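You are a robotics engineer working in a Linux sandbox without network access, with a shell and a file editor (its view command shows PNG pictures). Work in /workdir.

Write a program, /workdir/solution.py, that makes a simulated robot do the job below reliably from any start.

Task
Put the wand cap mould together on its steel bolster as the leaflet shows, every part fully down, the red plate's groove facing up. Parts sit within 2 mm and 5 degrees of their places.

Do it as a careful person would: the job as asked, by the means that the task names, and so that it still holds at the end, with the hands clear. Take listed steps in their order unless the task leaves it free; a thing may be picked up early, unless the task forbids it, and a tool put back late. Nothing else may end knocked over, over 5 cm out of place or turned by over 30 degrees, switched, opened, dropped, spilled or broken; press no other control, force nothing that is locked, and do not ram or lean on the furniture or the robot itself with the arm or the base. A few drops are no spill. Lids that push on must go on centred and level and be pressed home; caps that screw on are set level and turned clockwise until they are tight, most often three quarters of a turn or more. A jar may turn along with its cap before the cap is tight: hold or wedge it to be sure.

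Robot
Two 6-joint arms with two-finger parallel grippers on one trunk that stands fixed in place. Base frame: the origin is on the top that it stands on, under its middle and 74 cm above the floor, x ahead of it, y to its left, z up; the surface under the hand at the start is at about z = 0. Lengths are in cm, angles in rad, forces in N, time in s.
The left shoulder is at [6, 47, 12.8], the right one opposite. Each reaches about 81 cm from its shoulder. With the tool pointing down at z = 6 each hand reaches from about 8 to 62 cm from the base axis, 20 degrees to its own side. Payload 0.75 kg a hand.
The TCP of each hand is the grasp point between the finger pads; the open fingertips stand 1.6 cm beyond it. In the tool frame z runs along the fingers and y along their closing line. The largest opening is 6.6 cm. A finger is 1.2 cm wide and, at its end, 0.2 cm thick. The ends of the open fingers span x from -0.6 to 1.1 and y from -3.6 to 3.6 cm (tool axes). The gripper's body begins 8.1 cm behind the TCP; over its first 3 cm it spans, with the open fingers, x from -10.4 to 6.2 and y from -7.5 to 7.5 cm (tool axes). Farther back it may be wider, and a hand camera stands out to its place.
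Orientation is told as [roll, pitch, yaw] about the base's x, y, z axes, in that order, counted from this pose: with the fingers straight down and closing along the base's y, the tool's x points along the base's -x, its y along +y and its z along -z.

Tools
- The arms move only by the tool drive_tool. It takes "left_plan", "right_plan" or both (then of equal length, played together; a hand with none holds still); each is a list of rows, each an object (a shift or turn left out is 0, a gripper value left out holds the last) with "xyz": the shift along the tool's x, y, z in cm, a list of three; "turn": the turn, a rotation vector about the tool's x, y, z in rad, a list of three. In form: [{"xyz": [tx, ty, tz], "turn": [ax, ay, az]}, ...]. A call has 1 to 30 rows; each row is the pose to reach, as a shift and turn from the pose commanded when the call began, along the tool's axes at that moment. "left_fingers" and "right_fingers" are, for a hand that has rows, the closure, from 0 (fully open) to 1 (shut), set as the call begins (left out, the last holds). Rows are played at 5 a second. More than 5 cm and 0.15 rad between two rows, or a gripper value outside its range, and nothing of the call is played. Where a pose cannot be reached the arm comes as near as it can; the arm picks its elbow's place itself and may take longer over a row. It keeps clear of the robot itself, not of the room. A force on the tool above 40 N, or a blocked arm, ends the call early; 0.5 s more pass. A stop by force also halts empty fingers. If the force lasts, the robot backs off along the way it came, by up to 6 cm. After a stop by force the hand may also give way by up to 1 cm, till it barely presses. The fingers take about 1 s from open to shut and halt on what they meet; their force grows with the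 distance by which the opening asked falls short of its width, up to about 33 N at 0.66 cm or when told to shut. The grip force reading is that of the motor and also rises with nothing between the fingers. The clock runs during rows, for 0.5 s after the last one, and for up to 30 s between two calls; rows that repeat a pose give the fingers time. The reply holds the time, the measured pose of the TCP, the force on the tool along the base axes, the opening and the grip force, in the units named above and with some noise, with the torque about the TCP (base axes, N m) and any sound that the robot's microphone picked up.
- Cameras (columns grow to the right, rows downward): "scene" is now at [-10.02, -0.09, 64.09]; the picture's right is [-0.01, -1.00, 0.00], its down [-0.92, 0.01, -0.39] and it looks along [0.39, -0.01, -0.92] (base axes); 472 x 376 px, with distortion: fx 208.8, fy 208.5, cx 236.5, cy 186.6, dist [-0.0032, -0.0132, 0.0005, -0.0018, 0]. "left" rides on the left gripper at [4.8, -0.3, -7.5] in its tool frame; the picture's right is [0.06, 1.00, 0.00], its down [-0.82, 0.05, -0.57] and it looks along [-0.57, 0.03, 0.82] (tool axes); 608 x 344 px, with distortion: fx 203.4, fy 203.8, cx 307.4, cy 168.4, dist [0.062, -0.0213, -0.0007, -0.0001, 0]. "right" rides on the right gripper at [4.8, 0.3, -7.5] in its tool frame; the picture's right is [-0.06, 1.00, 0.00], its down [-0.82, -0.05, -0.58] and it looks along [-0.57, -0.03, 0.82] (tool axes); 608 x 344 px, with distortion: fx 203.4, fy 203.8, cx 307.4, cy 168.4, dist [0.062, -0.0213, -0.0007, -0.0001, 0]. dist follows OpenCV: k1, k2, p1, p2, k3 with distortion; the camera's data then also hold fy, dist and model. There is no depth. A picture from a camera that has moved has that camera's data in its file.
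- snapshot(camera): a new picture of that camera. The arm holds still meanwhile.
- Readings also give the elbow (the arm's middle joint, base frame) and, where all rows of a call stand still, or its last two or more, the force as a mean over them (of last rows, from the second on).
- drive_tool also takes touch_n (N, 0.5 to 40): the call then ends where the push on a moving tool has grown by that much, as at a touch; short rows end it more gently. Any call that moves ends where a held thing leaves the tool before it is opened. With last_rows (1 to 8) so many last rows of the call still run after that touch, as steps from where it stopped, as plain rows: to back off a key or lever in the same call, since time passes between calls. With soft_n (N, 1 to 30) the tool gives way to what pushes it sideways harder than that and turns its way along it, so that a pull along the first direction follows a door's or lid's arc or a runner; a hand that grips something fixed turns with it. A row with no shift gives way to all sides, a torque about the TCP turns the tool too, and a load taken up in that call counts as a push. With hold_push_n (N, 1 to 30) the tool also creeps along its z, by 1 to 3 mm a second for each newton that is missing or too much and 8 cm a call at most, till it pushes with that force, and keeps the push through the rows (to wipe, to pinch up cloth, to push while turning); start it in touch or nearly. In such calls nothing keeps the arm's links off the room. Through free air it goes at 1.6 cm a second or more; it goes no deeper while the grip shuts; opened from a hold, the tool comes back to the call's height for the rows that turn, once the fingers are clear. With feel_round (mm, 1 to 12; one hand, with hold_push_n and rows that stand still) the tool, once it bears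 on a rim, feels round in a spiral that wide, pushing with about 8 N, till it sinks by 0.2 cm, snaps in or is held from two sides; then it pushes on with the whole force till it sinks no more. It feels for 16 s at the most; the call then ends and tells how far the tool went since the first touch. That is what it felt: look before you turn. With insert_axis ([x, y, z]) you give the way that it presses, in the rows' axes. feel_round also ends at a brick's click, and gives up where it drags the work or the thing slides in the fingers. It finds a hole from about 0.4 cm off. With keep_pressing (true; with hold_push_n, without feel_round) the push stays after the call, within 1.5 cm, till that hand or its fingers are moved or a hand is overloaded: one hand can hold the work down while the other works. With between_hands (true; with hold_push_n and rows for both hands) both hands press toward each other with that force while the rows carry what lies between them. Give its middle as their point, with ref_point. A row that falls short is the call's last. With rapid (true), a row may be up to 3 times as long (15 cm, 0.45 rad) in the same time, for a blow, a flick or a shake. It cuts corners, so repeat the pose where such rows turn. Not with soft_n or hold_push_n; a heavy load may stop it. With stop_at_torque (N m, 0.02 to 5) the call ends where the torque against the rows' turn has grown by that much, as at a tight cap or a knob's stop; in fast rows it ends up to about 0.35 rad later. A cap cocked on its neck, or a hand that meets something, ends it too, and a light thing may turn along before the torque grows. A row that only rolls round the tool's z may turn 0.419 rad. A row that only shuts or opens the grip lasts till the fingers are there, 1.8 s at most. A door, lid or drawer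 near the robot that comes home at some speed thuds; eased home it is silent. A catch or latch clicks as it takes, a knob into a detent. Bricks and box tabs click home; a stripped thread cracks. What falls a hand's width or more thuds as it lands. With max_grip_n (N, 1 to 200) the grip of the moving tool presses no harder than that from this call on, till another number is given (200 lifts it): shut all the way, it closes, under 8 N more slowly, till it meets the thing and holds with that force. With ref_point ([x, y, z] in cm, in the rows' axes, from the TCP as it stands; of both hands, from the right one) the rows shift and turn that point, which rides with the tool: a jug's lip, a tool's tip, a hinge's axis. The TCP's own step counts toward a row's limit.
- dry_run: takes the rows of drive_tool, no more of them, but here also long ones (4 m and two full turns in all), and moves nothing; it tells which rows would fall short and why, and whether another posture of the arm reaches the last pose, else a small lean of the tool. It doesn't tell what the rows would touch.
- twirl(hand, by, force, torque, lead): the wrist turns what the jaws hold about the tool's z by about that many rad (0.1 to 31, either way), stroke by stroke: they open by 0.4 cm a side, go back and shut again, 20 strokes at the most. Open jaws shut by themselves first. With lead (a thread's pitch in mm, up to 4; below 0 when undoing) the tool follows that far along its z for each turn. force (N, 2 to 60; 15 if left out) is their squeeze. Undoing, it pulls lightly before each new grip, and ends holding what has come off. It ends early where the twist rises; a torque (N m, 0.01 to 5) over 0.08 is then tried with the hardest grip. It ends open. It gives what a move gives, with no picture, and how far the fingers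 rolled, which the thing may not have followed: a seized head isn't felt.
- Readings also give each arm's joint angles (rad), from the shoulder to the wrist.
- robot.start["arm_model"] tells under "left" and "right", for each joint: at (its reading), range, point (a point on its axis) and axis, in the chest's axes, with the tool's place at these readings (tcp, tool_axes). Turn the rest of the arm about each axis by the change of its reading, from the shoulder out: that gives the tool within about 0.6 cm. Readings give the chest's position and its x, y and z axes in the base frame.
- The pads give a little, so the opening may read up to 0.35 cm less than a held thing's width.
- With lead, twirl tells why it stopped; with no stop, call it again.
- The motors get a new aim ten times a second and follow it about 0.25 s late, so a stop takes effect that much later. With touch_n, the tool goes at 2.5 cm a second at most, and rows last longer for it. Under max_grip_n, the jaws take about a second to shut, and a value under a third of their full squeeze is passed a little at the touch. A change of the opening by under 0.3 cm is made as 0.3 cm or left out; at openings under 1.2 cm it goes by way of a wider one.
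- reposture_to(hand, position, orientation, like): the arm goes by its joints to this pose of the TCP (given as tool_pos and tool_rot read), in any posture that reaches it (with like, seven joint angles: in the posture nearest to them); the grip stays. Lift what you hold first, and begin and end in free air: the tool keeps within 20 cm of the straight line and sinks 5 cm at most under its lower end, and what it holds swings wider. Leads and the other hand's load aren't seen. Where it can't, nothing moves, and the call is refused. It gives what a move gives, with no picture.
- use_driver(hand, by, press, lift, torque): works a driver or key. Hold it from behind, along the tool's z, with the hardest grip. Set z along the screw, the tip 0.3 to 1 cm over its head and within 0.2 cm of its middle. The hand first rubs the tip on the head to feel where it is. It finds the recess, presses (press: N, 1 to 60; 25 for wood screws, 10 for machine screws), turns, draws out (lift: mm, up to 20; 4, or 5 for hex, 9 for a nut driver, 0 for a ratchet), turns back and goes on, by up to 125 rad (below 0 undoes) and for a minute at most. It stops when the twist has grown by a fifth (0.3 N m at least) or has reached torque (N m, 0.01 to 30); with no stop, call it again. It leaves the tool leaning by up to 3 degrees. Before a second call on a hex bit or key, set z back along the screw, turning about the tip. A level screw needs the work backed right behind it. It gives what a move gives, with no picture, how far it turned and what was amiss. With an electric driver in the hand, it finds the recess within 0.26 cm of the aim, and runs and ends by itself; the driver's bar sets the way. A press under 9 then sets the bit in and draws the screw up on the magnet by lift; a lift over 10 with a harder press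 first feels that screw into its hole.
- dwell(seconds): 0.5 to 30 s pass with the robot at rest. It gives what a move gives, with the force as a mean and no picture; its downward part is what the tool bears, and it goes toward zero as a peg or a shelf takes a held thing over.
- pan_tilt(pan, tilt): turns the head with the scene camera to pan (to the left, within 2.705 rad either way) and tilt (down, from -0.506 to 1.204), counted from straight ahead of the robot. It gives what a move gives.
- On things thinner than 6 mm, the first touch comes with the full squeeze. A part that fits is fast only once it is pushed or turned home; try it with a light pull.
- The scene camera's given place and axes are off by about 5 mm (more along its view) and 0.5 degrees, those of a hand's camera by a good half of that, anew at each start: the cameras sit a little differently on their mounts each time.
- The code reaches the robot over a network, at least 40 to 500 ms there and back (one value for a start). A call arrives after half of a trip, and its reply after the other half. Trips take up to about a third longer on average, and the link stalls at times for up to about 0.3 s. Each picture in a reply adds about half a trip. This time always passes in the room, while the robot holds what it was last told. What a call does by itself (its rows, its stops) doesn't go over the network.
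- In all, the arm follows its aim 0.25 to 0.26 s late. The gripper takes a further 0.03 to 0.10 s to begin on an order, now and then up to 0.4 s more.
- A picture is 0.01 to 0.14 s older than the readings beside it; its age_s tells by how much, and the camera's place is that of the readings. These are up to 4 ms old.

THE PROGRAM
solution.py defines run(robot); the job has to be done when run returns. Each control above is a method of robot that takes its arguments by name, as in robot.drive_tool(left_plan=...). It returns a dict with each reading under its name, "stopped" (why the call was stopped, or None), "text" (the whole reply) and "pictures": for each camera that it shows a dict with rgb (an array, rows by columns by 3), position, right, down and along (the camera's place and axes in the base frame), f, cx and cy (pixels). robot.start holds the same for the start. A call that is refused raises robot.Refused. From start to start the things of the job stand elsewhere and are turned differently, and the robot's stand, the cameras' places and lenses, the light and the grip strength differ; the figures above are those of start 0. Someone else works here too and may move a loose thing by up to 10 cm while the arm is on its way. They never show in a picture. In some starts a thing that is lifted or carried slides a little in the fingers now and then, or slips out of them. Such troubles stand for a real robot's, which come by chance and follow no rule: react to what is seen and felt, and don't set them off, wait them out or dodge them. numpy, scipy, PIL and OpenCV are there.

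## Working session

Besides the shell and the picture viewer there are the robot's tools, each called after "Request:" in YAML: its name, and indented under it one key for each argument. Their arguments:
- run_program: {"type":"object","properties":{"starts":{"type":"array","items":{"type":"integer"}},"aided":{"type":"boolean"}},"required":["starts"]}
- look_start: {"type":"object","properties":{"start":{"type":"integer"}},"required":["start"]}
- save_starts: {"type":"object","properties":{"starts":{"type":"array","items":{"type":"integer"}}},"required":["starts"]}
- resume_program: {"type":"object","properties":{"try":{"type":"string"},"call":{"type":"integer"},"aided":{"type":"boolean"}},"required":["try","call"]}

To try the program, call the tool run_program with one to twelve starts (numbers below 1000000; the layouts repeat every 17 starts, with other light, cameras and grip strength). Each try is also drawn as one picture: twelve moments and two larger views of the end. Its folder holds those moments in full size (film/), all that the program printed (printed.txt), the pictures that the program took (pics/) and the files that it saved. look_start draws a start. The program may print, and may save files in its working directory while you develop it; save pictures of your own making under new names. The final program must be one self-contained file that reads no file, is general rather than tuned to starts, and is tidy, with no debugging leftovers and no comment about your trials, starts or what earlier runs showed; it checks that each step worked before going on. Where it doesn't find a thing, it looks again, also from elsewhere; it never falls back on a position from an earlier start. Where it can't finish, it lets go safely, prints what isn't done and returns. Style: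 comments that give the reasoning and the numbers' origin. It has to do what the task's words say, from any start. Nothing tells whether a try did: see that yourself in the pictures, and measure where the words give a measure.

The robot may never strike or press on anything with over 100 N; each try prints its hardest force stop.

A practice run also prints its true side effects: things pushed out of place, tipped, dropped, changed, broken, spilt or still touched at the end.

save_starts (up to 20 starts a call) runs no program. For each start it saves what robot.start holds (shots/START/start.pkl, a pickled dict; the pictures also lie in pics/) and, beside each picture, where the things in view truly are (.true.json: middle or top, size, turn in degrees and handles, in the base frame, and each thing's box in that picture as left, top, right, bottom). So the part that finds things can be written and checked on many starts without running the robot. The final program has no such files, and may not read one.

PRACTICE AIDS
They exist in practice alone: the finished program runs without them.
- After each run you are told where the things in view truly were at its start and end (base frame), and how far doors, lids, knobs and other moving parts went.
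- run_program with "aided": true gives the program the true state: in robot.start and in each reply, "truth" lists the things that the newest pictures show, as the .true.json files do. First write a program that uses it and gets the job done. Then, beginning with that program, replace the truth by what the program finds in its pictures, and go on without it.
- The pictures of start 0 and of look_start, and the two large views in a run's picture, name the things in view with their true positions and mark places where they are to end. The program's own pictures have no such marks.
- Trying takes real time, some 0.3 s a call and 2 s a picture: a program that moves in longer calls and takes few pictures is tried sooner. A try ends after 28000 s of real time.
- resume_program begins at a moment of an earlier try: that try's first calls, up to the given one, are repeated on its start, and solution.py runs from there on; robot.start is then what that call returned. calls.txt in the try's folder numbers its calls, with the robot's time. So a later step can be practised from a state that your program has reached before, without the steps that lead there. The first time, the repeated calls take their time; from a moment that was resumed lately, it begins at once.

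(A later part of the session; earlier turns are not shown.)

```bash
cd /workdir; cat src/p0_head.py src/p1_shapes.py
```

```text
"""Assembles the wand cap mould on its bolster, in the order of the leaflet.

The arms' own readings are off by up to 1 cm and 6 degrees, while the parts fit within half a
millimetre.  So the program measures with the cameras: it fits the known shapes of the things to
the edges in its pictures, learns each arm's errors from these fits, and before every insertion
finds both the held part and its seat in one picture.  Lengths are in cm, angles in rad.
"""
import itertools
import math
from functools import cache, cached_property, partial

import cv2
import numpy as np
from scipy.spatial import ConvexHull
from scipy.spatial.transform import Rotation

DEG = math.pi / 180


class Trouble(Exception):
    """A step did not work out; the caller looks again and decides how to go on."""


class NoWay(Trouble):
    """No clear way was found for an arm, which therefore has not moved."""


# ----------------------------------------------------------------------------------------------
# Rigid motions, as 4 x 4 matrices
# ----------------------------------------------------------------------------------------------

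def frame(rotation, position=(0, 0, 0)):
    T = np.eye(4)
    T[:3, :3], T[:3, 3] = rotation, position
    return T


def shift(x=0.0, y=0.0, z=0.0):
    return frame(np.eye(3), (x, y, z))


def turn(axis, angle):
    i, j = {'x': (1, 2), 'y': (2, 0), 'z': (0, 1)}[axis]
    T = np.eye(4)
    T[i, i] = T[j, j] = math.cos(angle)
    T[j, i], T[i, j] = math.sin(angle), -math.sin(angle)
    return T


def lying_at(x, y, z, yaw):
    return shift(x, y, z) @ turn('z', yaw)


def inverse(T):
    return frame(T[:3, :3].T, -T[:3, :3].T @ T[:3, 3])


def moved(T, points):
    return np.asarray(points) @ T[:3, :3].T + T[:3, 3]


def motion(step):
    """The motion of a 6-vector: a shift, then a rotation vector."""
    return frame(cv2.Rodrigues(np.array(step[3:], float))[0], step[:3])


def step_of(T):
    return np.r_[T[:3, 3], Rotation.from_matrix(T[:3, :3]).as_rotvec()]


def yaw_of(T):
    return math.atan2(T[1, 0], T[0, 0])


def tilt_of(T):
    return math.acos(np.clip(T[2, 2], -1, 1))


def length(v):
    return float(np.linalg.norm(v))


def unit(v):
    return v / (np.linalg.norm(v, axis=-1, keepdims=True) + 1e-12)


# ----------------------------------------------------------------------------------------------
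# Shapes.  Each has its origin in the middle of its underside and z up, as it sits in the mould.
# The sizes were measured in close-up pictures of the hand cameras.
# ----------------------------------------------------------------------------------------------

class Solid:
    """A convex body, for telling what hides an edge and how near the hand comes to a thing."""

    def __init__(self, corners):
        self.corners = np.array(corners, float)
        self.hull = ConvexHull(self.corners)
        self.planes = np.unique(self.hull.equations.round(5), axis=0)
        self.middle = self.corners.mean(0)
        self.radius = np.linalg.norm(self.corners - self.middle, axis=1).max()

    def heights(self, points):
        return points @ self.planes[:, :3].T + self.planes[:, 3]

    def distance(self, points):
        return self.heights(points).max(-1)

    def hides(self, eye, points, margin):
        """Which of the rays from the eye to the points pass through the body, grown by margin."""
        a, b = self.heights(eye) - margin, self.heights(points) - margin
        t = a / (a - b + 1e-12)
        enter = np.where(a > 0, np.where(b > 0, 2, t), 0).max(1)
        leave = np.where((a <= 0) & (b > 0), t, 1).min(1)
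        return enter < leave

    def skin(self, pitch):
        """Points on the surface, about pitch apart."""
        points = [self.corners]
        for a, b, c in self.corners[self.hull.simplices]:
            n = int(max(length(a - b), length(b - c), length(c - a)) / pitch * 1.5) + 1
            points.append([(a * i + b * j + c * (n - i - j)) / n
                           for i in range(n + 1) for j in range(n + 1 - i)])
        points = np.vstack(points)
        cells = np.unique(np.round(points / pitch), axis=0, return_index=True)[1]
        return np.vstack([self.corners, points[cells]])


def block(xs, ys, zs):
    return Solid(list(itertools.product(xs, ys, zs)))


def drum(profile):
    angles = np.arange(16) * math.pi / 8
    return Solid([(r * math.cos(a), r * math.sin(a), z) for r, z in profile for a in angles])


def line(a, b, pitch=0.3):
    """Edge points as rows of position and direction."""
    a, b = np.array(a, float), np.array(b, float)
    n = max(2, round(length(b - a) / pitch))
    return np.c_[a + np.outer((np.arange(n) + 0.5) / n, b - a), np.tile(unit(b - a), (n, 1))]


def circle(x, y, z, r, n=24):
    c, s = np.cos(np.arange(n) * 2 * math.pi / n), np.sin(np.arange(n) * 2 * math.pi / n)
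    return np.c_[x + r * c, y + r * s, np.full(n, z), -s, c, np.zeros(n)]


class Slab:
    """A plate or block with holes (x, y, radius of the visible rim, its depth under the top)."""
    round, sunk = False, 0.0

    def __init__(self, name, tone, size, holes=(), mass=0.0, hold=0.0, rails=()):
        self.name, self.tone, self.mass, self.hold = name, tone, mass, hold
        x, y, self.height = size[0] / 2, size[1] / 2, size[2]
        self.width = size[1]
        self.hooks = [(u, v) for u, v, r, d in holes if r > 0.6]       # the holes that take a fingertip
        self.solids = [block((-x, x), (-y, y), (0, self.height))] + [block((-x, x), ys, (0, RAIL_TOP)) for ys in rails]
        self.skin = self.solids[0].skin(0.9)
        self.parts = [(self, np.eye(4), [])]        # all edges lie in the top, so it hides none of them
        corners = [(-x, -y, self.height), (x, -y, self.height), (x, y, self.height), (-x, y, self.height)]
        self.outline = np.vstack([line(corners[i - 1], corners[i]) for i in range(4)]
                                 + [circle(u, v, self.height - d, r, 16) for u, v, r, d in holes])
        round_about = np.array([(u, v) for u in (-1, -0.6, -0.2, 0.2, 0.6, 1) for v in (-1, -0.5, 0, 0.5, 1)
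                                if max(abs(u), abs(v)) == 1])
        self.face, self.outer = (np.c_[round_about * (x + d, y + d), np.full(len(round_about), self.height)] for d in (-0.8, 0.9))

    def edges(self, eye):
        return self.outline


class Turned:
    """A turned part: its outer profile as convex pieces of (radius, height), and its sharp rims.
    A rounded shoulder shows only where it forms the outline.  face is a radius at which its top
    shows its tone; tilts are the ways in which it can rest, in degrees, upright and lying first;
    plain is how well the edges of a picture usually agree with its own."""
    round, hooks = True, [(0, 0)]

    def __init__(self, name, tone, pieces, rims, face, tilts, plain, mass, hold, shoulder=None, sunk=0.0):
        self.name, self.tone, self.plain, self.mass, self.hold, self.sunk = name, tone, plain, mass, hold, sunk
        self.width = 2 * max(r for r, z in pieces[-1])
        self.height = pieces[-1][-1][1]
        self.radius = max(r for piece in pieces for r, z in piece)
        self.solids = [drum(piece) for piece in pieces]
        self.skin = np.vstack([solid.skin(0.6) for solid in self.solids])
        self.parts = [(self, np.eye(4), [(solid, np.eye(4)) for solid in self.solids])]
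        self.rims = np.vstack([circle(0, 0, z, r, 20 + 4 * round(3 * r)) for r, z in rims])
        self.shoulder = circle(0, 0, shoulder[1], shoulder[0], 32) if shoulder else np.zeros((0, 6))
        self.walls = [(r0, z0, z1) for piece in pieces for (r0, z0), (r1, z1) in zip(piece, piece[1:]) if r0 == r1]
        self.face = circle(0, 0, self.height, face, 12)[:, :3]
        self.rests = [list(self.attitudes(tilt * DEG)) for tilt in tilts]

    def attitudes(self, tilt):
        """Poses at this tilt, in all directions, with the middle over the origin and the lowest
        point at z = 0; each with that lowest point."""
        pose = turn('y', tilt) @ shift(z=-self.height / 2)
        corners = moved(pose, np.vstack([solid.corners for solid in self.solids]))
        foot = corners[corners[:, 2] < corners[:, 2].min() + 0.1].mean(0)
        count = 1 + int(math.sin(tilt) * max(16, 4.5 * self.height))
        for yaw in np.arange(count) * 2 * math.pi / count:
            lift = lying_at(0, 0, -corners[:, 2].min(), yaw)
            yield lift @ pose, moved(lift, foot)

    def edges(self, eye):
        """The rims, and the lines along which the walls turn away from the eye."""
        rim = self.shoulder[:, :2]
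        found, away = [self.rims, self.shoulder[((eye[:2] - rim) * rim).sum(1) < 0]], math.hypot(eye[0], eye[1])
        for r, z0, z1 in self.walls:
            if away > 1.3 * r:
                pitch = 0.15 * length(eye) / away       # foreshortened walls get fewer points
                for side in (-1, 1):
                    a = math.atan2(eye[1], eye[0]) + side * math.acos(r / away)
                    x, y = r * math.cos(a), r * math.sin(a)
                    found.append(line((x, y, z0), (x, y, z1), pitch))
        return np.vstack(found)


class Stack:
    """Shapes that are fitted as one: parts lists each with its place and with what may hide it."""

    def __init__(self, placed):
        self.parts = [(shape, place, [(solid, where) for other, where in placed for solid in other.solids
                                      if where is not place or shape.round]) for shape, place in placed]


POSTS, CORES = (-6.8, 6.8), (-3.9, -1.3, 1.3, 3.9)      # the holes along the mould's middle line
POCKETS = [(x, y) for y in (3.0, -3.6) for x in (-10.8, -5.6, -0.4, 4.8)]
POCKET_FLOOR, RAIL_TOP = 0.6, 1.6                       # in the rack, and on the plates' board


def row(xs, radius, depth=0.1):
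    return [(x, 0, radius, depth) for x in xs]


# A tone is a surface's brightness, red against green and blue against green, as logarithms and
# less those of the mat; so taken, they hardly change with the light or the camera.
STEEL, BRASS, BLACK = (0.35, 0.42, 0.14), (-0.1, 0.6, -0.5), (-0.55, 0.36, 0.2)
BOLSTER = Slab('bolster', (0.1, 0.43, 0.18), (19, 8.4, 2.4), row(POSTS, 0.85) + row(CORES, 1.05))
GOLD = Slab('gold plate', (-0.1, 0.68, -0.83), (16.6, 5.4, 1.0), row(POSTS, 0.66) + row(CORES, 0.84), 0.2, 0.95)
SILVER = Slab('silver plate', STEEL, (16.6, 5.4, 2.2), row(POSTS, 0.98, 0) + row(CORES, 0.87), 0.4, 1.4)
RED = Slab('red plate', (-0.7, 1.62, 0.03), (16.6, 5.4, 1.0), row(POSTS, 0.66), 0.2, 0.95)
BLUE = Slab('blue plate', (-0.42, -0.26, 0.69), (16.6, 5.4, 1.4), row(POSTS, 0.66) + row([0], 0.57), 0.3, 1.05)
RACK = Slab('rack', (0.68, 0.48, 0.09), (29, 13, 1.4),
            [(x, y, 1.06 if y < 0 else 0.95, 0) for x, y in POCKETS] + [(10.1, -3.6, 0.62, 0)])
BOARD = Slab('board', (0.0, 0.8, -0.25), (33, 18, 0.8), rails=[(-5.9, -4.9), (4.9, 5.9)])
LEAFLET = Slab('leaflet', (0.6, 0.47, 0.12), (42, 29.7, 0.3))
PIN = Turned('core pin', STEEL, [[(1, 0), (1, 1.55)], [(0.8, 1.55), (0.8, 4.3), (0.62, 4.5)]],
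             [(1, 0.05), (1, 1.55), (0.8, 1.56), (0.8, 4.3), (0.62, 4.5)], 0.35, (0, 94.5), 0.6, 0.08, 3.3)
PILLAR = Turned('guide pillar', STEEL, [[(0.8, 0), (0.8, 1.45)], [(0.6, 1.45), (0.6, 6.5), (0.39, 7)]],
                [(0.8, 0.05), (0.8, 1.45), (0.6, 1.46), (0.39, 7)], 0.2, (0, 92.3), 0.56, 0.07, 5.3, shoulder=(0.6, 6.5))
BUSH = Turned('guide bush', BRASS, [[(0.85, 0), (0.85, 2.14)]],
              [(0.63, 0.01), (0.85, 0.05), (0.85, 2.13), (0.63, 2.13)], 0.74, (0, 90), 0.76, 0.02, 1.8, sunk=2.2)
SPRUE = Turned('sprue bush', BLACK, [[(0.5, 0), (0.5, 1.3)], [(1.18, 1.3), (1.18, 2.75)]],
               [(0.5, 0.01), (1.18, 1.3), (1.18, 2.73)], 0.85, (0, 90, 63, 180), 0.8, 0.06, 2.25, sunk=1.3)
RING = Turned('locating ring', STEEL, [[(2.36, 0), (2.36, 1.17)]],
              [(2.36, 0.05), (2.35, 1.15), (1.24, 1.15)], 1.8, (0, 16, 32), 0.76, 0.1, 1.0)
KIT = {PILLAR: 2, PIN: 4, GOLD: 1, SILVER: 1, BUSH: 2, RED: 1, BLUE: 1, SPRUE: 1, RING: 1}


class Thing:
    """One thing in the room, with its pose in the base frame; sure once a hand camera has seen it."""

    def __init__(self, shape, pose, sure=True):
        self.shape, self.pose, self.sure = shape, pose, sure

    def middle(self):
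        return moved(self.pose, (0, 0, self.shape.height / 2))

    def bodies(self):
        return [(solid, self.pose) for solid in self.shape.solids]


# The gripper in the tool frame, from the robot's description and from pictures of the fingers.
# A finger's y counts outward from its pad.
OPEN = 6.6
TIP = 1.6
PINCH = np.array([0.42, 0, 0.9])        # the middle of the pads' last 1.5 cm, where things are held
FINGER_TIP = [(0.98, 0.02, 1.6), (-0.11, 0.02, 1.68), (0.96, 0.23, 1.44), (-0.11, 0.23, 1.68),
              (1.95, 0.55, -3.6), (1.95, 2.39, -3.53), (-1.84, 0.5, -3.17), (-1.84, 2.39, -3.2)]
FINGER_ROOT = [(x, y, z) for y in (0.65, 2.8) for x, z in
               ((1.95, -3.6), (2.6, -4.3), (2.9, -5.2), (2.2, -8.1), (-2.7, -8.1), (-2.6, -5.33), (-1.84, -3.2))]
FINGERS = {side: [Solid(np.array(piece) * (1, side, 1)) for piece in (FINGER_TIP, FINGER_ROOT)] for side in (-1, 1)}
PALM = [block((-2.9, 2.4), (-7.5, 7.5), (-11, -8.1)),           # the fingers' rail
        block((2.4, 6.3), (-2.3, 2.3), (-11, -7.2)),            # the hand camera
        block((-10.4, -2.9), (-2.4, 2.4), (-14, -8.3)),         # the housing opposite to it
        block((-3.5, 3.5), (-3.5, 3.5), (-24, -11))]            # the hand, up to the wrist
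FINGER_SKIN = np.vstack([FINGERS[1][0].skin(0.35), FINGERS[1][1].skin(0.8)])
PALM_SKIN = np.vstack([solid.skin(1.1) for solid in PALM])


class FingerEdges:
    """The edges of the open fingers that stand out against the table in the hand's own camera."""
    LINES = [((0.99, 0.29, 1.29), (1.75, 1.96, -2.54)), ((0.43, 0.02, 1.68), (-0.01, 0.02, 1.68)),
             ((-0.2, 0.04, 1.44), (-1.84, 0.5, -3.17)), ((-1.84, 0.5, -3.17), (-2.51, 0.68, -5.11))]

    def __init__(self):
        self.parts = [(self, np.eye(4), [])]

    def edges(self, eye):
        ends = np.array(self.LINES) + (0, OPEN / 2, 0)
        return np.vstack([line(*(pair * (1, side, 1)), 0.15) for pair in ends for side in (-1, 1)])


def finger_bodies(tool, opening):
    return [(solid, tool @ shift(y=side * opening / 2)) for side in FINGERS for solid in FINGERS[side]]


def finger_skin(opening):
    one = FINGER_SKIN + (0, opening / 2, 0)
    return np.vstack([one, one * (1, -1, 1)])


def clearance(points, bodies):
    """The least distance from the points to the bodies, counted up to 5 cm."""
    least = 5.0
    low, high = points.min(0), points.max(0)
    for solid, pose in bodies:
        middle = moved(pose, solid.middle)
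        if length(middle - np.clip(middle, low, high)) - solid.radius < least:
            near = points[((points - middle) ** 2).sum(1) < (solid.radius + max(least, 0)) ** 2]
            if len(near):
                least = min(least, solid.distance(moved(inverse(pose), near)).min())
    return least
```

```bash
cd /workdir; cat src/p2_vision.py
```

```text
# ----------------------------------------------------------------------------------------------
# Fitting shapes to the edges in a picture
# ----------------------------------------------------------------------------------------------

BORDER = 60         # the widest search, in pixels


def edge_directions(image):
    gx, gy = cv2.Sobel(image, -1, 1, 0) / 8, cv2.Sobel(image, -1, 0, 1) / 8
    field = np.dstack([(gx * gx - gy * gy).sum(2), 2 * (gx * gy).sum(2)])
    return field / (np.linalg.norm(field, axis=2, keepdims=True) + 0.03 ** 2)


def doubled(normals):
    """Directions as doubled angles, so that an edge counts the same whichever side is lighter."""
    return np.stack([normals[..., 0] ** 2 - normals[..., 1] ** 2, 2 * normals.prod(-1)], -1).astype(np.float32)


def camera_pose(picture):
    axes = np.c_[picture['right'], picture['down'], picture['along']]
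    return frame(Rotation.from_matrix(axes).as_matrix(), picture['position'])


class View:
    """A picture with its camera, and the fingers that stand in it."""

    def __init__(self, picture, pose, fingers=()):
        self.picture, self.rgb, self.pose, self.fingers = picture, picture['rgb'], pose, list(fingers)
        self.size = np.array(self.rgb.shape[1::-1])
        self.focus = np.array([picture['f'], picture.get('fy', picture['f'])])
        self.centre = np.array([picture['cx'], picture['cy']])
        self.lens = np.array(picture.get('dist', np.zeros(5)), float)
        self.explained = np.zeros(self.rgb.shape[:2], np.float32)       # 1 along the edges of known things

    @cached_property
    def log(self):
        """In logarithms an edge is as strong in the shade as in the light; the 25 keeps grain down."""
        return cv2.GaussianBlur(np.log(self.rgb.astype(np.float32) + 25), (0, 0), 0.7)

    @cached_property
    def directions(self):
        """Per pixel, the direction of the edge there as a doubled angle, weighted by its clarity."""
        return edge_directions(self.log)

    @cached_property
    def soft_directions(self):
        return np.pad(cv2.GaussianBlur(self.directions, (0, 0), 1.3), ((BORDER, BORDER), (BORDER, BORDER), (0, 0)))

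    @cached_property
    def tones(self):
        """The tone of each pixel.  The mat is told by its green."""
        L = np.log(cv2.GaussianBlur(self.rgb.astype(np.float32), (0, 0), 0.7) + 5)
        tones = np.dstack([L.mean(2), L[..., 0] - L[..., 1], L[..., 2] - L[..., 1]])
        green = (tones[..., 0] > 3.5) & (tones[..., 1] < -0.25) & (np.abs(tones[..., 2] + 0.22) < 0.2)
        return tones - (np.median(tones[green], axis=0) if green.mean() > 0.01 else np.float32([4.7, -0.46, -0.17]))

    @cached_property
    def bare(self):
        return cv2.erode(self.likeness((0, 0, 0)), np.ones((11, 11)))

    def shows_mat(self, points):
        """Under which points the mat is bare, of hoses too."""
        return self.sample(self.bare, self.pixels(points * (1, 1, 0))[None])[0] > 0.2

    def shift_by(self, T):
        self.pose, self.fingers = T @ self.pose, [(solid, T @ pose) for solid, pose in self.fingers]

    def likeness(self, tone, where=...):
        """How like the tone each pixel is, from 0 to 1.  Strong colours scatter more."""
        scatter = np.float32([0.4] + [0.08 + 0.2 * math.hypot(tone[1] - 0.44, tone[2] - 0.14)] * 2)
        return np.exp(-0.5 * (((self.tones[where] - np.float32(tone)) / scatter) ** 2).sum(-1))

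    def silhouette(self, bodies):
        mask = np.zeros(self.rgb.shape[:2], np.uint8)
        for solid, pose in bodies:
            corners = moved(pose, solid.corners)
            if moved(inverse(self.pose), corners)[:, 2].min() > 1:
                cv2.fillConvexPoly(mask, cv2.convexHull(self.pixels(corners).round().astype(np.int32)), 1)
        return mask > 0

    def contrast(self, shape, pose):
        """How much more like a part's tone the picture is within its outline than on any side of it."""
        mask, free = self.silhouette([(solid, pose) for solid in shape.solids]).astype(np.uint8), ~self.silhouette(self.fingers)
        zones = cv2.erode(mask, np.ones((5, 5))), cv2.dilate(mask, np.ones((15, 15))) - cv2.dilate(mask, np.ones((5, 5)))
        core, around = (self.likeness(shape.tone, (zone > 0) & free) for zone in zones)
        return core.mean() - np.percentile(around, 90) if min(len(core), len(around)) > 4 else 0.0

    def pixels(self, points):
        P = moved(inverse(self.pose), points)
        depth = np.maximum(P[..., 2], 1e-3)
        x, y = P[..., 0] / depth, P[..., 1] / depth
        k1, k2, p1, p2, k3 = self.lens
        r = np.minimum(x * x + y * y, 3.3)      # beyond the picture's corners the polynomial folds back
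        return np.stack([x * k + 2 * p1 * x * y + p2 * (r + 2 * x * x),
                         y * k + 2 * p2 * x * y + p1 * (r + 2 * y * y)], -1) * self.focus + self.centre

    def ground(self, pixels, height):
        """The points at the given height that the pixels show."""
        flat = ((np.array(pixels, float) - self.centre) / self.focus).reshape(-1, 1, 2)
        flat = cv2.undistortPoints(flat, np.eye(3), self.lens).reshape(-1, 2)
        rays = np.c_[flat, np.ones(len(flat))] @ self.pose[:3, :3].T
        return self.pose[:3, 3] + rays * ((height - self.pose[2, 3]) / np.minimum(rays[:, 2:], -1e-3))

    def inside(self, pixels):
        return ((pixels > 3) & (pixels < self.size - 4)).all(-1)

    def sample(self, image, pixels):
        grid = pixels.reshape(-1, pixels.shape[-2], 2).astype(np.float32)
        values = cv2.remap(image, grid, None, cv2.INTER_LINEAR, borderMode=cv2.BORDER_REPLICATE)
        return values.reshape(pixels.shape[:-1] + image.shape[2:])

    def visible(self, points, others, own=()):
        """Which points are in the picture and hidden neither by their own thing nor by another."""
        seen, eye = self.inside(self.pixels(points)), self.pose[:3, 3]
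        middle = points.mean(0)
        way, wide = middle - eye, np.linalg.norm(points - middle, axis=1).max()
        for bodies, margin in ((own, -0.03), (others, 0.08), (self.fingers, 0.12)):
            for solid, pose in bodies:
                centre = moved(pose, solid.middle) - eye
                if seen.any() and length(centre - way * min(1, max(0, centre @ way / (way @ way)))) < solid.radius + wide + 0.2:
                    back = inverse(pose)
                    seen[seen] = ~solid.hides(moved(back, eye), moved(back, points[seen]), margin)
        return seen

    def edges(self, shape, pose, others):
        """The shape's edge points that this view can see, in the shape's own frame."""
        found = []
        for part, place, own in shape.parts:
            edges = part.edges(moved(inverse(pose @ place), self.pose[:3, 3]))
            edges = np.c_[moved(place, edges[:, :3]), edges[:, 3:] @ place[:3, :3].T]
            own = [(solid, pose @ where) for solid, where in own]
            found.append(edges[self.visible(moved(pose, edges[:, :3]), others, own)])
        return np.vstack(found)

    def trace(self, edges, pose, offsets=0):
        """Where edge points fall in the picture, and the unit normals of the edges there."""
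        at = self.pixels(moved(pose, edges[:, :3]) + offsets)
        along = unit(self.pixels(moved(pose, edges[:, :3] + 0.01 * edges[:, 3:]) + offsets) - at)
        return at, along[..., ::-1] * (1, -1)

    def nearest_edges(self, at, normals, reach):
        """Along each normal: how far the likeliest edge is, and how clear it is (0 to 1)."""
        steps = np.arange(-reach - 1, reach + 1.01, 0.5)
        points = at[:, None] + steps[:, None] * normals[:, None]
        along = normals[:, None, ::-1] * (1, -1)
        profile = sum(self.sample(self.log, points + k * along) for k in (-1, 0, 1)) / 3
        slope = np.linalg.norm(profile[:, 2:] - profile[:, :-2], axis=2)
        peak = (slope[:, 1:-1] >= slope[:, :-2]) & (slope[:, 1:-1] > slope[:, 2:])
        merit = peak * np.sqrt(slope[:, 1:-1]) * np.exp(-0.85 * (steps[2:-2] / reach) ** 2)
        best, rows = merit.argmax(1), np.arange(len(at))
        a, b, c = (slope[rows, best + k] for k in range(3))
        distance = steps[best + 2] + 0.25 * (a - c) / np.minimum(a - 2 * b + c, -1e-6)
        return distance, np.clip(b / 0.08, 0, 1) * peak.any(1)

    def best_shift(self, at, normals, reach):
        """The shift of the picture, up to reach pixels, at which most edge points find an edge."""
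        total, n = 0, 2 * reach + 1
        for (x, y), direction in zip(np.round(at).astype(int) + BORDER - reach, doubled(normals)):
            total = total + self.soft_directions[y:y + n, x:x + n] @ direction
        y, x = np.unravel_index(total.argmax(), total.shape)
        return total.max() / (len(at) + 20), np.array([x, y]) - reach

    def knots(self):
        """Pixels round which edges run in all directions, as they do round a small part."""
        field = self.directions * (1 - cv2.dilate(self.silhouette(self.fingers).astype(np.uint8), np.ones((9, 9))))[..., None]
        mixed = cv2.GaussianBlur(np.linalg.norm(field, axis=2), (0, 0), 6) - np.linalg.norm(cv2.GaussianBlur(field, (0, 0), 6), axis=2)
        return np.argwhere((mixed == cv2.dilate(mixed, np.ones((17, 17)))) & (mixed > 0.33))[:, ::-1]

    def agreement(self, shape, pose, others):
        """How well the picture's edges run along those of a turned part: weighted sums, and their
        weights, for its two ends and two sides.  Rims within its outline are faint and count less."""
        edges = self.edges(shape, pose, others)
        if len(edges) < 25:
            return np.zeros((2, 4))
        eye = moved(inverse(pose), self.pose[:3, 3])
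        within = np.any([solid.hides(eye, 2 * edges[:, :3] - eye, -0.07) for solid in shape.solids], axis=0)
        at, normals = self.trace(edges, pose)
        foot, top = self.pixels(moved(pose, [(0, 0, 0), (0, 0, shape.height)]))
        outward = normals * np.sign(((at - (foot + top) / 2) * normals).sum(1, keepdims=True))
        quarters = np.round((np.arctan2(*outward.T) - math.atan2(*(top - foot))) / (math.pi / 2)).astype(int) % 4
        at = at[None] + self.best_shift(at, normals, 4)[1]
        weights = np.where(within, 0.3, 1) * (1 - self.sample(self.explained, at)[0])
        agree = (self.sample(self.directions, at)[0] * doubled(normals)).sum(1)
        return np.array([np.bincount(quarters, weights * agree, 4), np.bincount(quarters, weights, 4)])


class Fit:
    """A pose found in pictures.  support is the share of the visible edge points that lie on an
    edge; information is the inverse covariance that the pictures alone give the pose."""

    def __init__(self, pose, support=0.0, count=0, information=np.zeros((6, 6))):
        self.pose, self.support, self.count, self.information = pose, support, count, information


# Edge points scatter by 0.3 px, but neighbours share their errors: each is counted as 1 px.
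def pull(targets, pose, expected, stiffness, tolerance):
    """Moves the pose till its edge points lie on their targets, tied to the expected pose."""
    for _ in range(3):
        information, force = np.zeros((6, 6)), np.zeros(6)
        for view, points, goals, normals, weights in targets:
            at = view.pixels(moved(pose, points))
            misses = ((goals - at) * normals).sum(1)
            nudged = view.pixels(moved(pose, points + 1e-3 * np.eye(3)[:, None]))
            slopes = ((nudged - at) * normals).sum(2).T / 1e-3
            J = np.c_[slopes, np.cross(points, slopes)]
            w = weights / (1 + (misses / tolerance) ** 2)
            information += J.T @ (J * w[:, None])
            force += J.T @ (w * misses)
        force += stiffness @ step_of(inverse(pose) @ expected)
        pose = pose @ motion(np.linalg.solve(information + stiffness, force))
    return pose, information


def spread(deviations, about=np.eye(4)):
    """The stiffness that ties a pose to its expectation, from the standard deviations of its
    shifts along, and turns about, the axes of a frame within the shape."""
    back = about[:3, :3].T
    lever = np.block([[back, back @ np.cross(np.eye(3), about[:3, 3]).T], [np.zeros((3, 3)), back]])
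    return lever.T @ np.diag(np.array(deviations, float) ** -2) @ lever


def fit(views, shape, expected, stiffness, others=(), reaches=(4, 3, 2, 1.5), start=None):
    """Fits the shape to the edges within reach of where it is expected."""
    pose = expected if start is None else start
    result = Fit(pose)
    for k, reach in enumerate(reaches):
        if k < 3:
            seen = [(view, view.edges(shape, pose, others)) for view in views]
            seen = [(view, edges) for view, edges in seen if len(edges) >= 8]
        if not seen:
            return Fit(expected)
        targets = []
        for view, edges in seen:
            at, normals = view.trace(edges, pose)
            distance, clarity = view.nearest_edges(at, normals, reach)
            targets.append((view, edges[:, :3], at + distance[:, None] * normals, normals, clarity))
        pose, information = pull(targets, pose, expected, stiffness, reach / 3)
        hits = np.concatenate([clarity * (np.abs(((goals - view.pixels(moved(pose, points))) * normals).sum(1)) < 0.8)
                               for view, points, goals, normals, clarity in targets])
        result = Fit(pose, hits.mean(), len(hits), information)
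    return result


def search(view, shape, expected, stiffness, others, reach, variants=(np.eye(4),)):
    """Like fit, for a shape that may be up to reach pixels from where it is expected."""
    best = None
    for variant in variants:
        pose = expected @ variant
        edges = view.edges(shape, pose, others)
        if len(edges) >= 8:
            at, normals = view.trace(edges, pose)
            score, offset = view.best_shift(at, normals, reach)
            if best is None or score > best[0]:
                best = score, pose, (view, edges[:, :3], at + offset, normals, np.ones(len(at)))
    if best is None:
        return Fit(expected)
    start = pull([best[2]], best[1], expected, stiffness, 1e3)[0]
    return fit([view], shape, expected, stiffness, others, (6, 4, 3, 2, 1.5) if reach > 20 else (4, 3, 2, 1.5), start)


def scan(view, shape, likeness, attitude, yaws):
    """The place and yaw, anywhere on the table, at which a slab best matches in colour and edges."""
    places = np.array(list(itertools.product(np.arange(2, 66, 0.5), np.arange(-58, 58, 0.5), [0])))

    def colour(points, places):
        return view.sample(likeness, view.pixels(points + places[:, None])).mean(1)

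    near = cv2.dilate(cv2.blur(likeness, (3, 3)), np.ones((13, 13), np.uint8))
    middles = view.sample(near, view.pixels(moved(attitude, (0, 0, shape.height)) + places[:, None]))[:, 0]
    places = places[middles >= 0.5 * middles.max()]
    best = 0.0, np.eye(4)
    for pose in (turn('z', yaw) @ attitude for yaw in yaws):
        colours = colour(moved(pose, shape.face), places) - 0.7 * colour(moved(pose, shape.outer), places)
        few = np.argsort(-colours)[:150]
        at, normals = view.trace(shape.outline[::len(shape.outline) // 90], pose, places[few, None])
        scores = colours[few] + (view.sample(view.soft_directions, at + BORDER) * doubled(normals)).sum(2).mean(1)
        best = max(best, (scores.max(), shift(*places[few[scores.argmax()]]) @ pose), key=lambda option: option[0])
    return best
```

```bash
cd /workdir; cat src/p3_arm.py src/p4_world.py
```

```text
# ----------------------------------------------------------------------------------------------
# The arms
# ----------------------------------------------------------------------------------------------

# Links and joint ranges as in robot.start["arm_model"]: waist, shoulder, elbow, forearm roll,
# wrist pitch, tool roll.  The upper arm is bent by BEND at the elbow.  The ranges leave room
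# for the joints' lag and keep away from the stretched elbow and wrist; past a waist angle of
# 1.35, dry_run reports that the arm would meet the robot's body.
UPPER_ARM, FOREARM, HAND, BEND = 30.594, 30.0, 20.0, 0.1974
LOWEST = np.array([-1.3, -1.6, 0.45, -2.4, 0.2, -3.0])
HIGHEST = np.array([1.335, 1.18, 2.95, 2.4, 2.15, 3.0])
DOWN = frame(np.diag([-1.0, 1.0, -1.0]))        # the tool's axes at roll = pitch = yaw = 0

# The joints are springs with friction.  Measured from commands against readings: stiffness in
# N m / rad, half the dead band in rad, and how far the arm's own weight pulls each joint, in rad
# for each kg m that it bears.
STIFFNESS = np.array([100, 115, 200, 33, 67, 60])
DEAD_BAND = np.array([0.003, 0.010, 0.007, 0.003, 0.004, 0.004])
DEAD_BAND_GROWTH = np.array([0, 0.013, 0.002, 0, 0, 0])
DROOP = np.array([0, 0.032, 0, 0.05, 0.05, 0])
# How far each kind of error may be expected to go: the joints' zeros (rad), the give of shoulder,
# elbow and wrist that the motors do not see (rad / kg m), the arm's foot, and the camera's mount.
ERROR_SIZES = np.array([0.04] * 6 + [0.03, 0.06, 0.2] + [0.3] * 3 + [0.01] * 3 + [0.03] * 3 + [0.004] * 3)


def tool_at(x, y, z, yaw=0.0, lean=0.0):
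    """A tool pose; a positive lean puts the wrist toward the hand camera's side."""
    return lying_at(x, y, z, yaw) @ turn('y', -lean) @ DOWN


def leeway(q):
    """How far the joints are from the nearest end of their ranges."""
    return min((q - LOWEST).min(), (HIGHEST - q).min())


def twists_about(T):
    """The six small motions along and about the axes of T, as rows (velocity at the origin, spin)."""
    axes = T[:3, :3].T
    return np.block([[axes, np.zeros((3, 3))], [np.cross(T[:3, 3], axes), axes]])


class Arm:
    """One arm: its kinematics, its calibration, and a driver that makes up for the joints' lag."""

    def __init__(self, robot, side):
        self.robot, self.side = robot, side
        self.mirror = -1 if side == 'left' else 1
        self.shoulder = shift(6, -47 * self.mirror, 12.8)
        self.errors = np.zeros(len(ERROR_SIZES))
        self.load = 0.0
        self.held, self.grip = None, None       # the thing in the fingers and its pose in the tool frame
        self.jolted = False                     # whether that thing was pressed on a rim
        self.read(robot.start)
        self.picture = picture = robot.start['pictures'][side]
        self.told_mount = inverse(self.chain(self.q)[-1]) @ camera_pose(picture)
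        self.mount = self.told_mount
        self.find_mount(picture)
        # For each joint: the estimated offset of its command and its dead band, and their covariance.
        self.slack = np.c_[np.zeros(6), DEAD_BAND]
        self.doubt = np.array([np.diag([0.005, 0.002]) ** 2] * 6)
        self.heading = np.zeros(6)
        self.aim = self.q + 0.6 * self.lag(self.q, self.heading)       # friction holds part of the droop

    def find_mount(self, picture):
        """The camera sits some millimetres off its nominal place; the open fingers show by how much."""
        found = search(View(picture, self.told_mount), FingerEdges(), np.eye(4), spread([0.3] * 3 + [0.003] * 3, self.told_mount),
                       (), 22, [shift(z=z) for z in (-0.5, 0, 0.5)])
        self.mount_found = found.support > 0.85
        if self.mount_found:
            self.mount = inverse(found.pose) @ self.told_mount

    # Kinematics

    def chain(self, q):
        """The frames of the six joints and of the tool, for ideal links."""
        waist = self.shoulder @ turn('z', self.mirror * q[0])
        upper = waist @ turn('y', q[1] + BEND)
        elbow = upper @ shift(z=UPPER_ARM) @ turn('y', q[2] - BEND)
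        forearm = elbow @ shift(z=FOREARM) @ turn('z', self.mirror * q[3])
        wrist = forearm @ turn('y', q[4])
        tool = wrist @ shift(z=HAND) @ turn('z', self.mirror * q[5])
        return waist, upper, elbow, forearm, wrist, tool

    def unchain(self, tool):
        """The joint angles that put the ideal tool there, or as near as the stretched arm gets."""
        x, y, z = tool[:3, 3] - tool[:3, 2] * HAND - self.shoulder[:3, 3]
        cosine = (x * x + y * y + z * z - UPPER_ARM ** 2 - FOREARM ** 2) / (2 * UPPER_ARM * FOREARM)
        waist, knee = math.atan2(y, x), math.acos(min(1.0, max(-1.0, cosine)))
        upper = math.atan2(math.hypot(x, y), z) - math.atan2(FOREARM * math.sin(knee), UPPER_ARM + FOREARM * math.cos(knee))
        M = (turn('z', waist) @ turn('y', upper + knee))[:3, :3].T @ tool[:3, :3]
        return np.array([self.mirror * waist, upper - BEND, knee + BEND, self.mirror * math.atan2(M[1, 2], M[0, 2]),
                         math.acos(min(1.0, max(-1.0, M[2, 2]))), self.mirror * math.atan2(M[2, 1], -M[2, 0])])

    def moments(self, q, load):
        """The kg m that gravity puts on each joint: of the arm's own weight, and of the load."""
        upper, fore = math.sin(q[1] + BEND), math.sin(q[1] + q[2])
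        hand = fore * math.cos(q[4]) + math.cos(q[1] + q[2]) * math.sin(q[4]) * math.cos(q[3])
        roll, pitch = fore * math.sin(q[4]) * -math.sin(q[3]), hand
        own = np.array([0, 0.63 * upper + 0.35 * fore + 0.09 * hand, 0.35 * fore + 0.09 * hand, 0.09 * roll, 0.09 * pitch, 0])
        return own, load * np.array([0, 0.31 * upper + 0.3 * fore + 0.21 * hand, 0.3 * fore + 0.21 * hand, 0.21 * roll, 0.21 * pitch, 0])

    def true_angles(self, q, load):
        angles = q + self.errors[:6]
        angles[[1, 2, 4]] += self.errors[6:9] * sum(self.moments(q, load))[[1, 2, 4]]
        return angles

    def foot(self):
        return self.shoulder @ motion(self.errors[9:15]) @ inverse(self.shoulder)

    def tool(self, q=None):
        """Where the tool truly is at these readings."""
        return self.foot() @ self.chain(self.true_angles(self.q if q is None else q, self.load))[-1]

    def angles_for(self, tool, load=None):
        """The readings at which the tool truly is there."""
        load = self.load if load is None else load
        q = wanted = self.unchain(inverse(self.foot()) @ tool)
        for _ in range(2):
            q = q + wanted - self.true_angles(q, load)
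        return q

    def joint_twists(self, frames):
        spins = np.array([T[:3, k] for T, k in zip(frames, (2, 1, 1, 2, 1, 2))])
        spins[[0, 3, 5]] *= self.mirror
        return np.c_[np.cross([T[:3, 3] for T in frames], spins), spins]

    def firmness(self):
        """The N with which a blocked tool presses for each cm that it is commanded further down:
        about 10 over the mould, but 50 near the shoulder.  The 2.2 is from the force readings."""
        frames = self.chain(self.q)
        twists = self.joint_twists(frames)
        levers = (twists[:, :3] + np.cross(twists[:, 3:], frames[-1][:3, 3])) / 100
        return 2.2 * np.linalg.inv(levers.T @ (levers / STIFFNESS[:, None]))[2, 2] / 100

    def camera(self, q, load):
        """Where the camera truly is, and the twist that each of the errors gives it."""
        frames = self.foot() @ self.chain(self.true_angles(q, load))
        tips = frames[-1] @ shift(z=TIP)
        joints = self.joint_twists(frames)
        give = joints[[1, 2, 4]] * sum(self.moments(q, load))[[1, 2, 4], None]
        pose = tips @ motion(self.errors[15:]) @ shift(z=-TIP) @ self.mount
        return pose, np.vstack([joints, give, twists_about(self.shoulder), twists_about(tips)])

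    def look(self):
        picture = self.robot.snapshot(camera=self.side)['pictures'][self.side]
        if not self.mount_found and self.opening > OPEN - 0.05:
            self.find_mount(picture)
        self.q = self.unchain(camera_pose(picture) @ inverse(self.told_mount))
        return self.view_of(picture)

    def view_of(self, picture):
        note('look', self.side, self.q, self.load, self.opening, self.errors.copy(), self.mount)
        return View(picture, self.camera(self.q, self.load)[0], finger_bodies(self.tool(), self.opening))

    def preview(self, q):
        """The view that the hand would have at these readings; only its geometry counts."""
        return View(self.picture, self.camera(q, self.load)[0], finger_bodies(self.tool(q), self.opening))

    # Driving

    def read(self, reply):
        rotation = Rotation.from_euler('xyz', reply[self.side + '_tool_rot']).as_matrix()
        self.q = self.unchain(frame(rotation, reply[self.side + '_tool_pos']) @ DOWN)
        self.opening, self.posture = reply[self.side + '_gripper_width'], reply[self.side + '_joint angles']

    def lag(self, q, heading):
        """How far the command has to lead each joint at q to move it along its heading."""
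        own, load = self.moments(q, self.load)
        band = self.slack[:, 1] + DEAD_BAND_GROWTH * np.abs(own + load)
        return self.slack[:, 0] + heading * band - DROOP * own - 9.8 * load / STIFFNESS

    def plan_of(self, aims):
        back = inverse(self.chain(self.aim)[-1])
        rows, spin = [], np.zeros(3)
        for aim in aims:
            step = step_of(back @ self.chain(aim)[-1])
            # Past half a turn the rotation vector has to grow on rather than flip.
            spin = min(step[3:], step[3:] - 2 * math.pi * unit(step[3:]), key=lambda v: length(v - spin))
            rows.append({'xyz': step[:3].tolist(), 'turn': spin.tolist()})
        return {self.side + '_plan': rows}

    def can_follow(self, path):
        """Asks the robot whether the path keeps clear of its own body and its other arm."""
        path = [path[k] for k in np.unique(np.linspace(0, len(path) - 1, 24).round().astype(int))]
        reply = self.robot.dry_run(**self.plan_of([q + self.lag(q, 0) for q in path]))
        return not any('fall short' in key for key in reply)

    def send(self, aims, **options):
        """Plays the commanded joint angles as rows, in steps of under 5 cm and 0.15 rad."""
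        rows, last = [], self.aim
        for aim in aims:
            step = step_of(inverse(self.chain(last)[-1]) @ self.chain(aim)[-1])
            count = int(max(length(step[:3]) / 4.5, length(step[3:]) / 0.13)) + 1
            rows += list(np.linspace(last, aim, count + 1)[1:])
            last = aim
        for k in range(0, len(rows), 22):       # 22 rows turn by less than half a turn
            reply = self.robot.drive_tool(**self.plan_of(rows[k:k + 22]), **options)
            self.read(reply)
            self.aim = rows[k:k + 22][-1]
            short = [str(reply[key]) for key in reply if 'out of reach' in key]
            if reply['stopped'] or short:
                # The robot has dropped the rest of the rows and commands about where it stands.
                self.aim, self.heading = self.q.copy(), np.zeros(6)
                self.doubt[:, 0, 0] += 0.005 ** 2
                raise Trouble(f"the {self.side} arm was stopped: {reply['stopped'] or short[0]}")

    def anchor(self):
        """Rows count from the last command, which no reading tells.  Only reposture_to takes an
        absolute pose, so it is used, in free air and on the spot, to make that command known."""
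        self.heading, self.slack[:, 0] = np.zeros(6), 0
        self.aim = self.q + self.lag(self.q, self.heading)
        pose = self.chain(self.aim)[-1] @ DOWN
        self.read(self.robot.reposture_to(hand=self.side, position=pose[:3, 3].tolist(), like=list(self.posture),
                                          orientation=Rotation.from_matrix(pose[:3, :3]).as_euler('xyz').tolist()))
        self.doubt = np.array([np.diag([0.003, 0.002]) ** 2] * 6)

    def follow(self, path, free=True):
        """Takes the joints along a path of readings.  A joint that need not move keeps its command,
        so that friction holds it.  In free air, what a joint misses corrects the model of its lag."""
        start, at, aims = self.q, self.q, []
        used = np.zeros(6, bool)
        for goal in path:
            moves = np.abs(goal - at) > 0.0007
            heading = np.where(moves, np.sign(goal - at), self.heading)
            if not aims and (heading != self.heading).any():
                aims.append(np.where(moves, at + self.lag(at, 0.8 * heading), self.aim))    # takes up the slack
            self.heading, at, used = heading, np.where(moves, goal, at), used | moves
            aims.append(np.where(used, at + self.lag(at, heading), self.aim))
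        self.send(aims + aims[-1:])
        note('follow', self.side, start, at, self.q, self.aim, self.heading, self.slack.copy(), self.load, free)
        travel = np.abs(self.q - start)
        for j in np.flatnonzero(used & free):
            miss = at[j] - self.q[j] + 0.001 * self.heading[j] * (travel[j] < 0.0004)
            self.doubt[j] += np.diag([0.0007 ** 2 + min(0.01 * travel.max(), 0.003) ** 2, 0.0002 ** 2])
            H = np.array([1, self.heading[j]])
            gain = self.doubt[j] @ H / (H @ self.doubt[j] @ H + min(0.0015 + 0.02 * travel[j], 0.004) ** 2)
            self.slack[j] += gain * np.clip(miss, -0.015, 0.015)
            self.doubt[j] -= np.outer(gain, H @ self.doubt[j])

    def move(self, tool, pitch=1.0, free=True):
        """Takes the tool straight there, slowing down toward the end."""
        here = self.tool()
        step = step_of(inverse(here) @ tool)
        count = int(max(length(step[:3]) / pitch, length(step[3:]) / 0.05)) + 2
        shares = np.sin(np.linspace(0, math.pi / 2, count + 1)[1:])
        self.follow([self.angles_for(here @ motion(step * share)) for share in shares], free)

    def step_down(self, tool, free=True):
        """One short step.  The shoulder never goes back: crossing its dead band, which is worth
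        2 cm at the tool, would upset the other joints."""
        q = self.angles_for(tool)
        if self.heading[1] > 0 and q[1] - self.q[1] > -0.012:
            q[1] = max(q[1], self.q[1])
        self.follow([q], free)

    def take(self, thing):
        """Notes the thing as held.  The pads have centred it and turned it parallel to themselves."""
        grip = inverse(self.tool()) @ thing.pose
        across = unit(np.array([0, 1, 0]) - grip[1, 2] * grip[:3, 2]) if thing.shape.round else grip[:3, 1] * np.sign(grip[1, 1])
        grip = shift(*PINCH) @ motion(np.r_[0, 0, 0, np.cross(across, (0, 1, 0))]) @ shift(*-PINCH) @ grip
        self.held, self.grip, self.jolted = thing, shift(y=-grip[1, 3]) @ grip, False

    def carried(self, q=None):
        return [(solid, self.tool(q) @ self.grip) for solid in self.held.shape.solids] if self.held else []

    def holds(self):
        """The pads give, so the opening reads up to 0.35 cm less than the held thing's width."""
        return self.held is not None and self.opening > self.held.shape.width - 0.45

    def set_fingers(self, opening):
        rows = 3 + round(4 * abs(opening - self.opening) / OPEN)
        self.send([self.aim] * rows, **{self.side + '_fingers': float(np.clip(1 - opening / OPEN, 0, 1))})


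# ----------------------------------------------------------------------------------------------
# Calibration
# ----------------------------------------------------------------------------------------------

class Calibration:
    """Finds the arms' errors and the places of the flat things that best explain all sightings."""

    def __init__(self, arms):
        self.arms, self.sightings = list(arms), []
        self.marks = {}         # thing -> the Thing that stands for it where it lay when it was sighted

    def count(self, arm):
        return sum(sighting[0] is arm for sighting in self.sightings)

    def add(self, arm, view, thing, found):
        mark = self.marks.setdefault(thing, Thing(thing.shape, thing.pose))
        # No single picture is trusted beyond 0.3 mm and 0.1 degrees: the model is no better.
        covariance = np.linalg.inv(found.information + 1e-3 * np.eye(6)) + np.diag([0.03] * 3 + [0.002] * 3) ** 2
        self.sightings.append((arm, arm.q, arm.load, mark, inverse(view.pose) @ found.pose, np.linalg.inv(covariance)))

    def forget(self, thing):
        self.marks.pop(thing, None)

    def solve(self):
        marks = list(dict.fromkeys(sighting[3] for sighting in self.sightings))
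        n = len(ERROR_SIZES)
        first = n * len(self.arms)
        for _ in range(3):
            H = np.diag(np.r_[np.tile(ERROR_SIZES, len(self.arms)), np.tile([1.0, 1.0, 0.05], len(marks))] ** -2)
            g = np.r_[np.concatenate([-arm.errors / ERROR_SIZES ** 2 for arm in self.arms]), np.zeros(3 * len(marks))]
            for k, (arm, q, load, mark, seen, weight) in enumerate(self.sightings):
                camera, twists = arm.camera(q, load)
                pose = camera @ seen
                miss = step_of(inverse(pose) @ mark.pose)
                J = np.zeros((6, len(g)))
                a, m = n * self.arms.index(arm), first + 3 * marks.index(mark)
                J[:3, a:a + n] = ((twists[:, :3] + np.cross(twists[:, 3:], pose[:3, 3])) @ pose[:3, :3]).T
                J[3:, a:a + n] = (twists[:, 3:] @ pose[:3, :3]).T
                J[[0, 1, 5], [m, m + 1, m + 2]] = -1
                weight = weight / math.sqrt(1 + miss @ weight @ miss / 12)      # a wrong fit must not rule
                H += J.T @ weight @ J
                g += J.T @ weight @ miss
            step = np.linalg.solve(H, g)
            for k, arm in enumerate(self.arms):
                arm.errors += step[n * k:n * k + n]
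            for mark, (x, y, yaw) in zip(marks, step[first:].reshape(-1, 3)):
                mark.pose = mark.pose @ lying_at(x, y, 0, yaw)
        for thing, mark in self.marks.items():
            thing.pose = mark.pose
```

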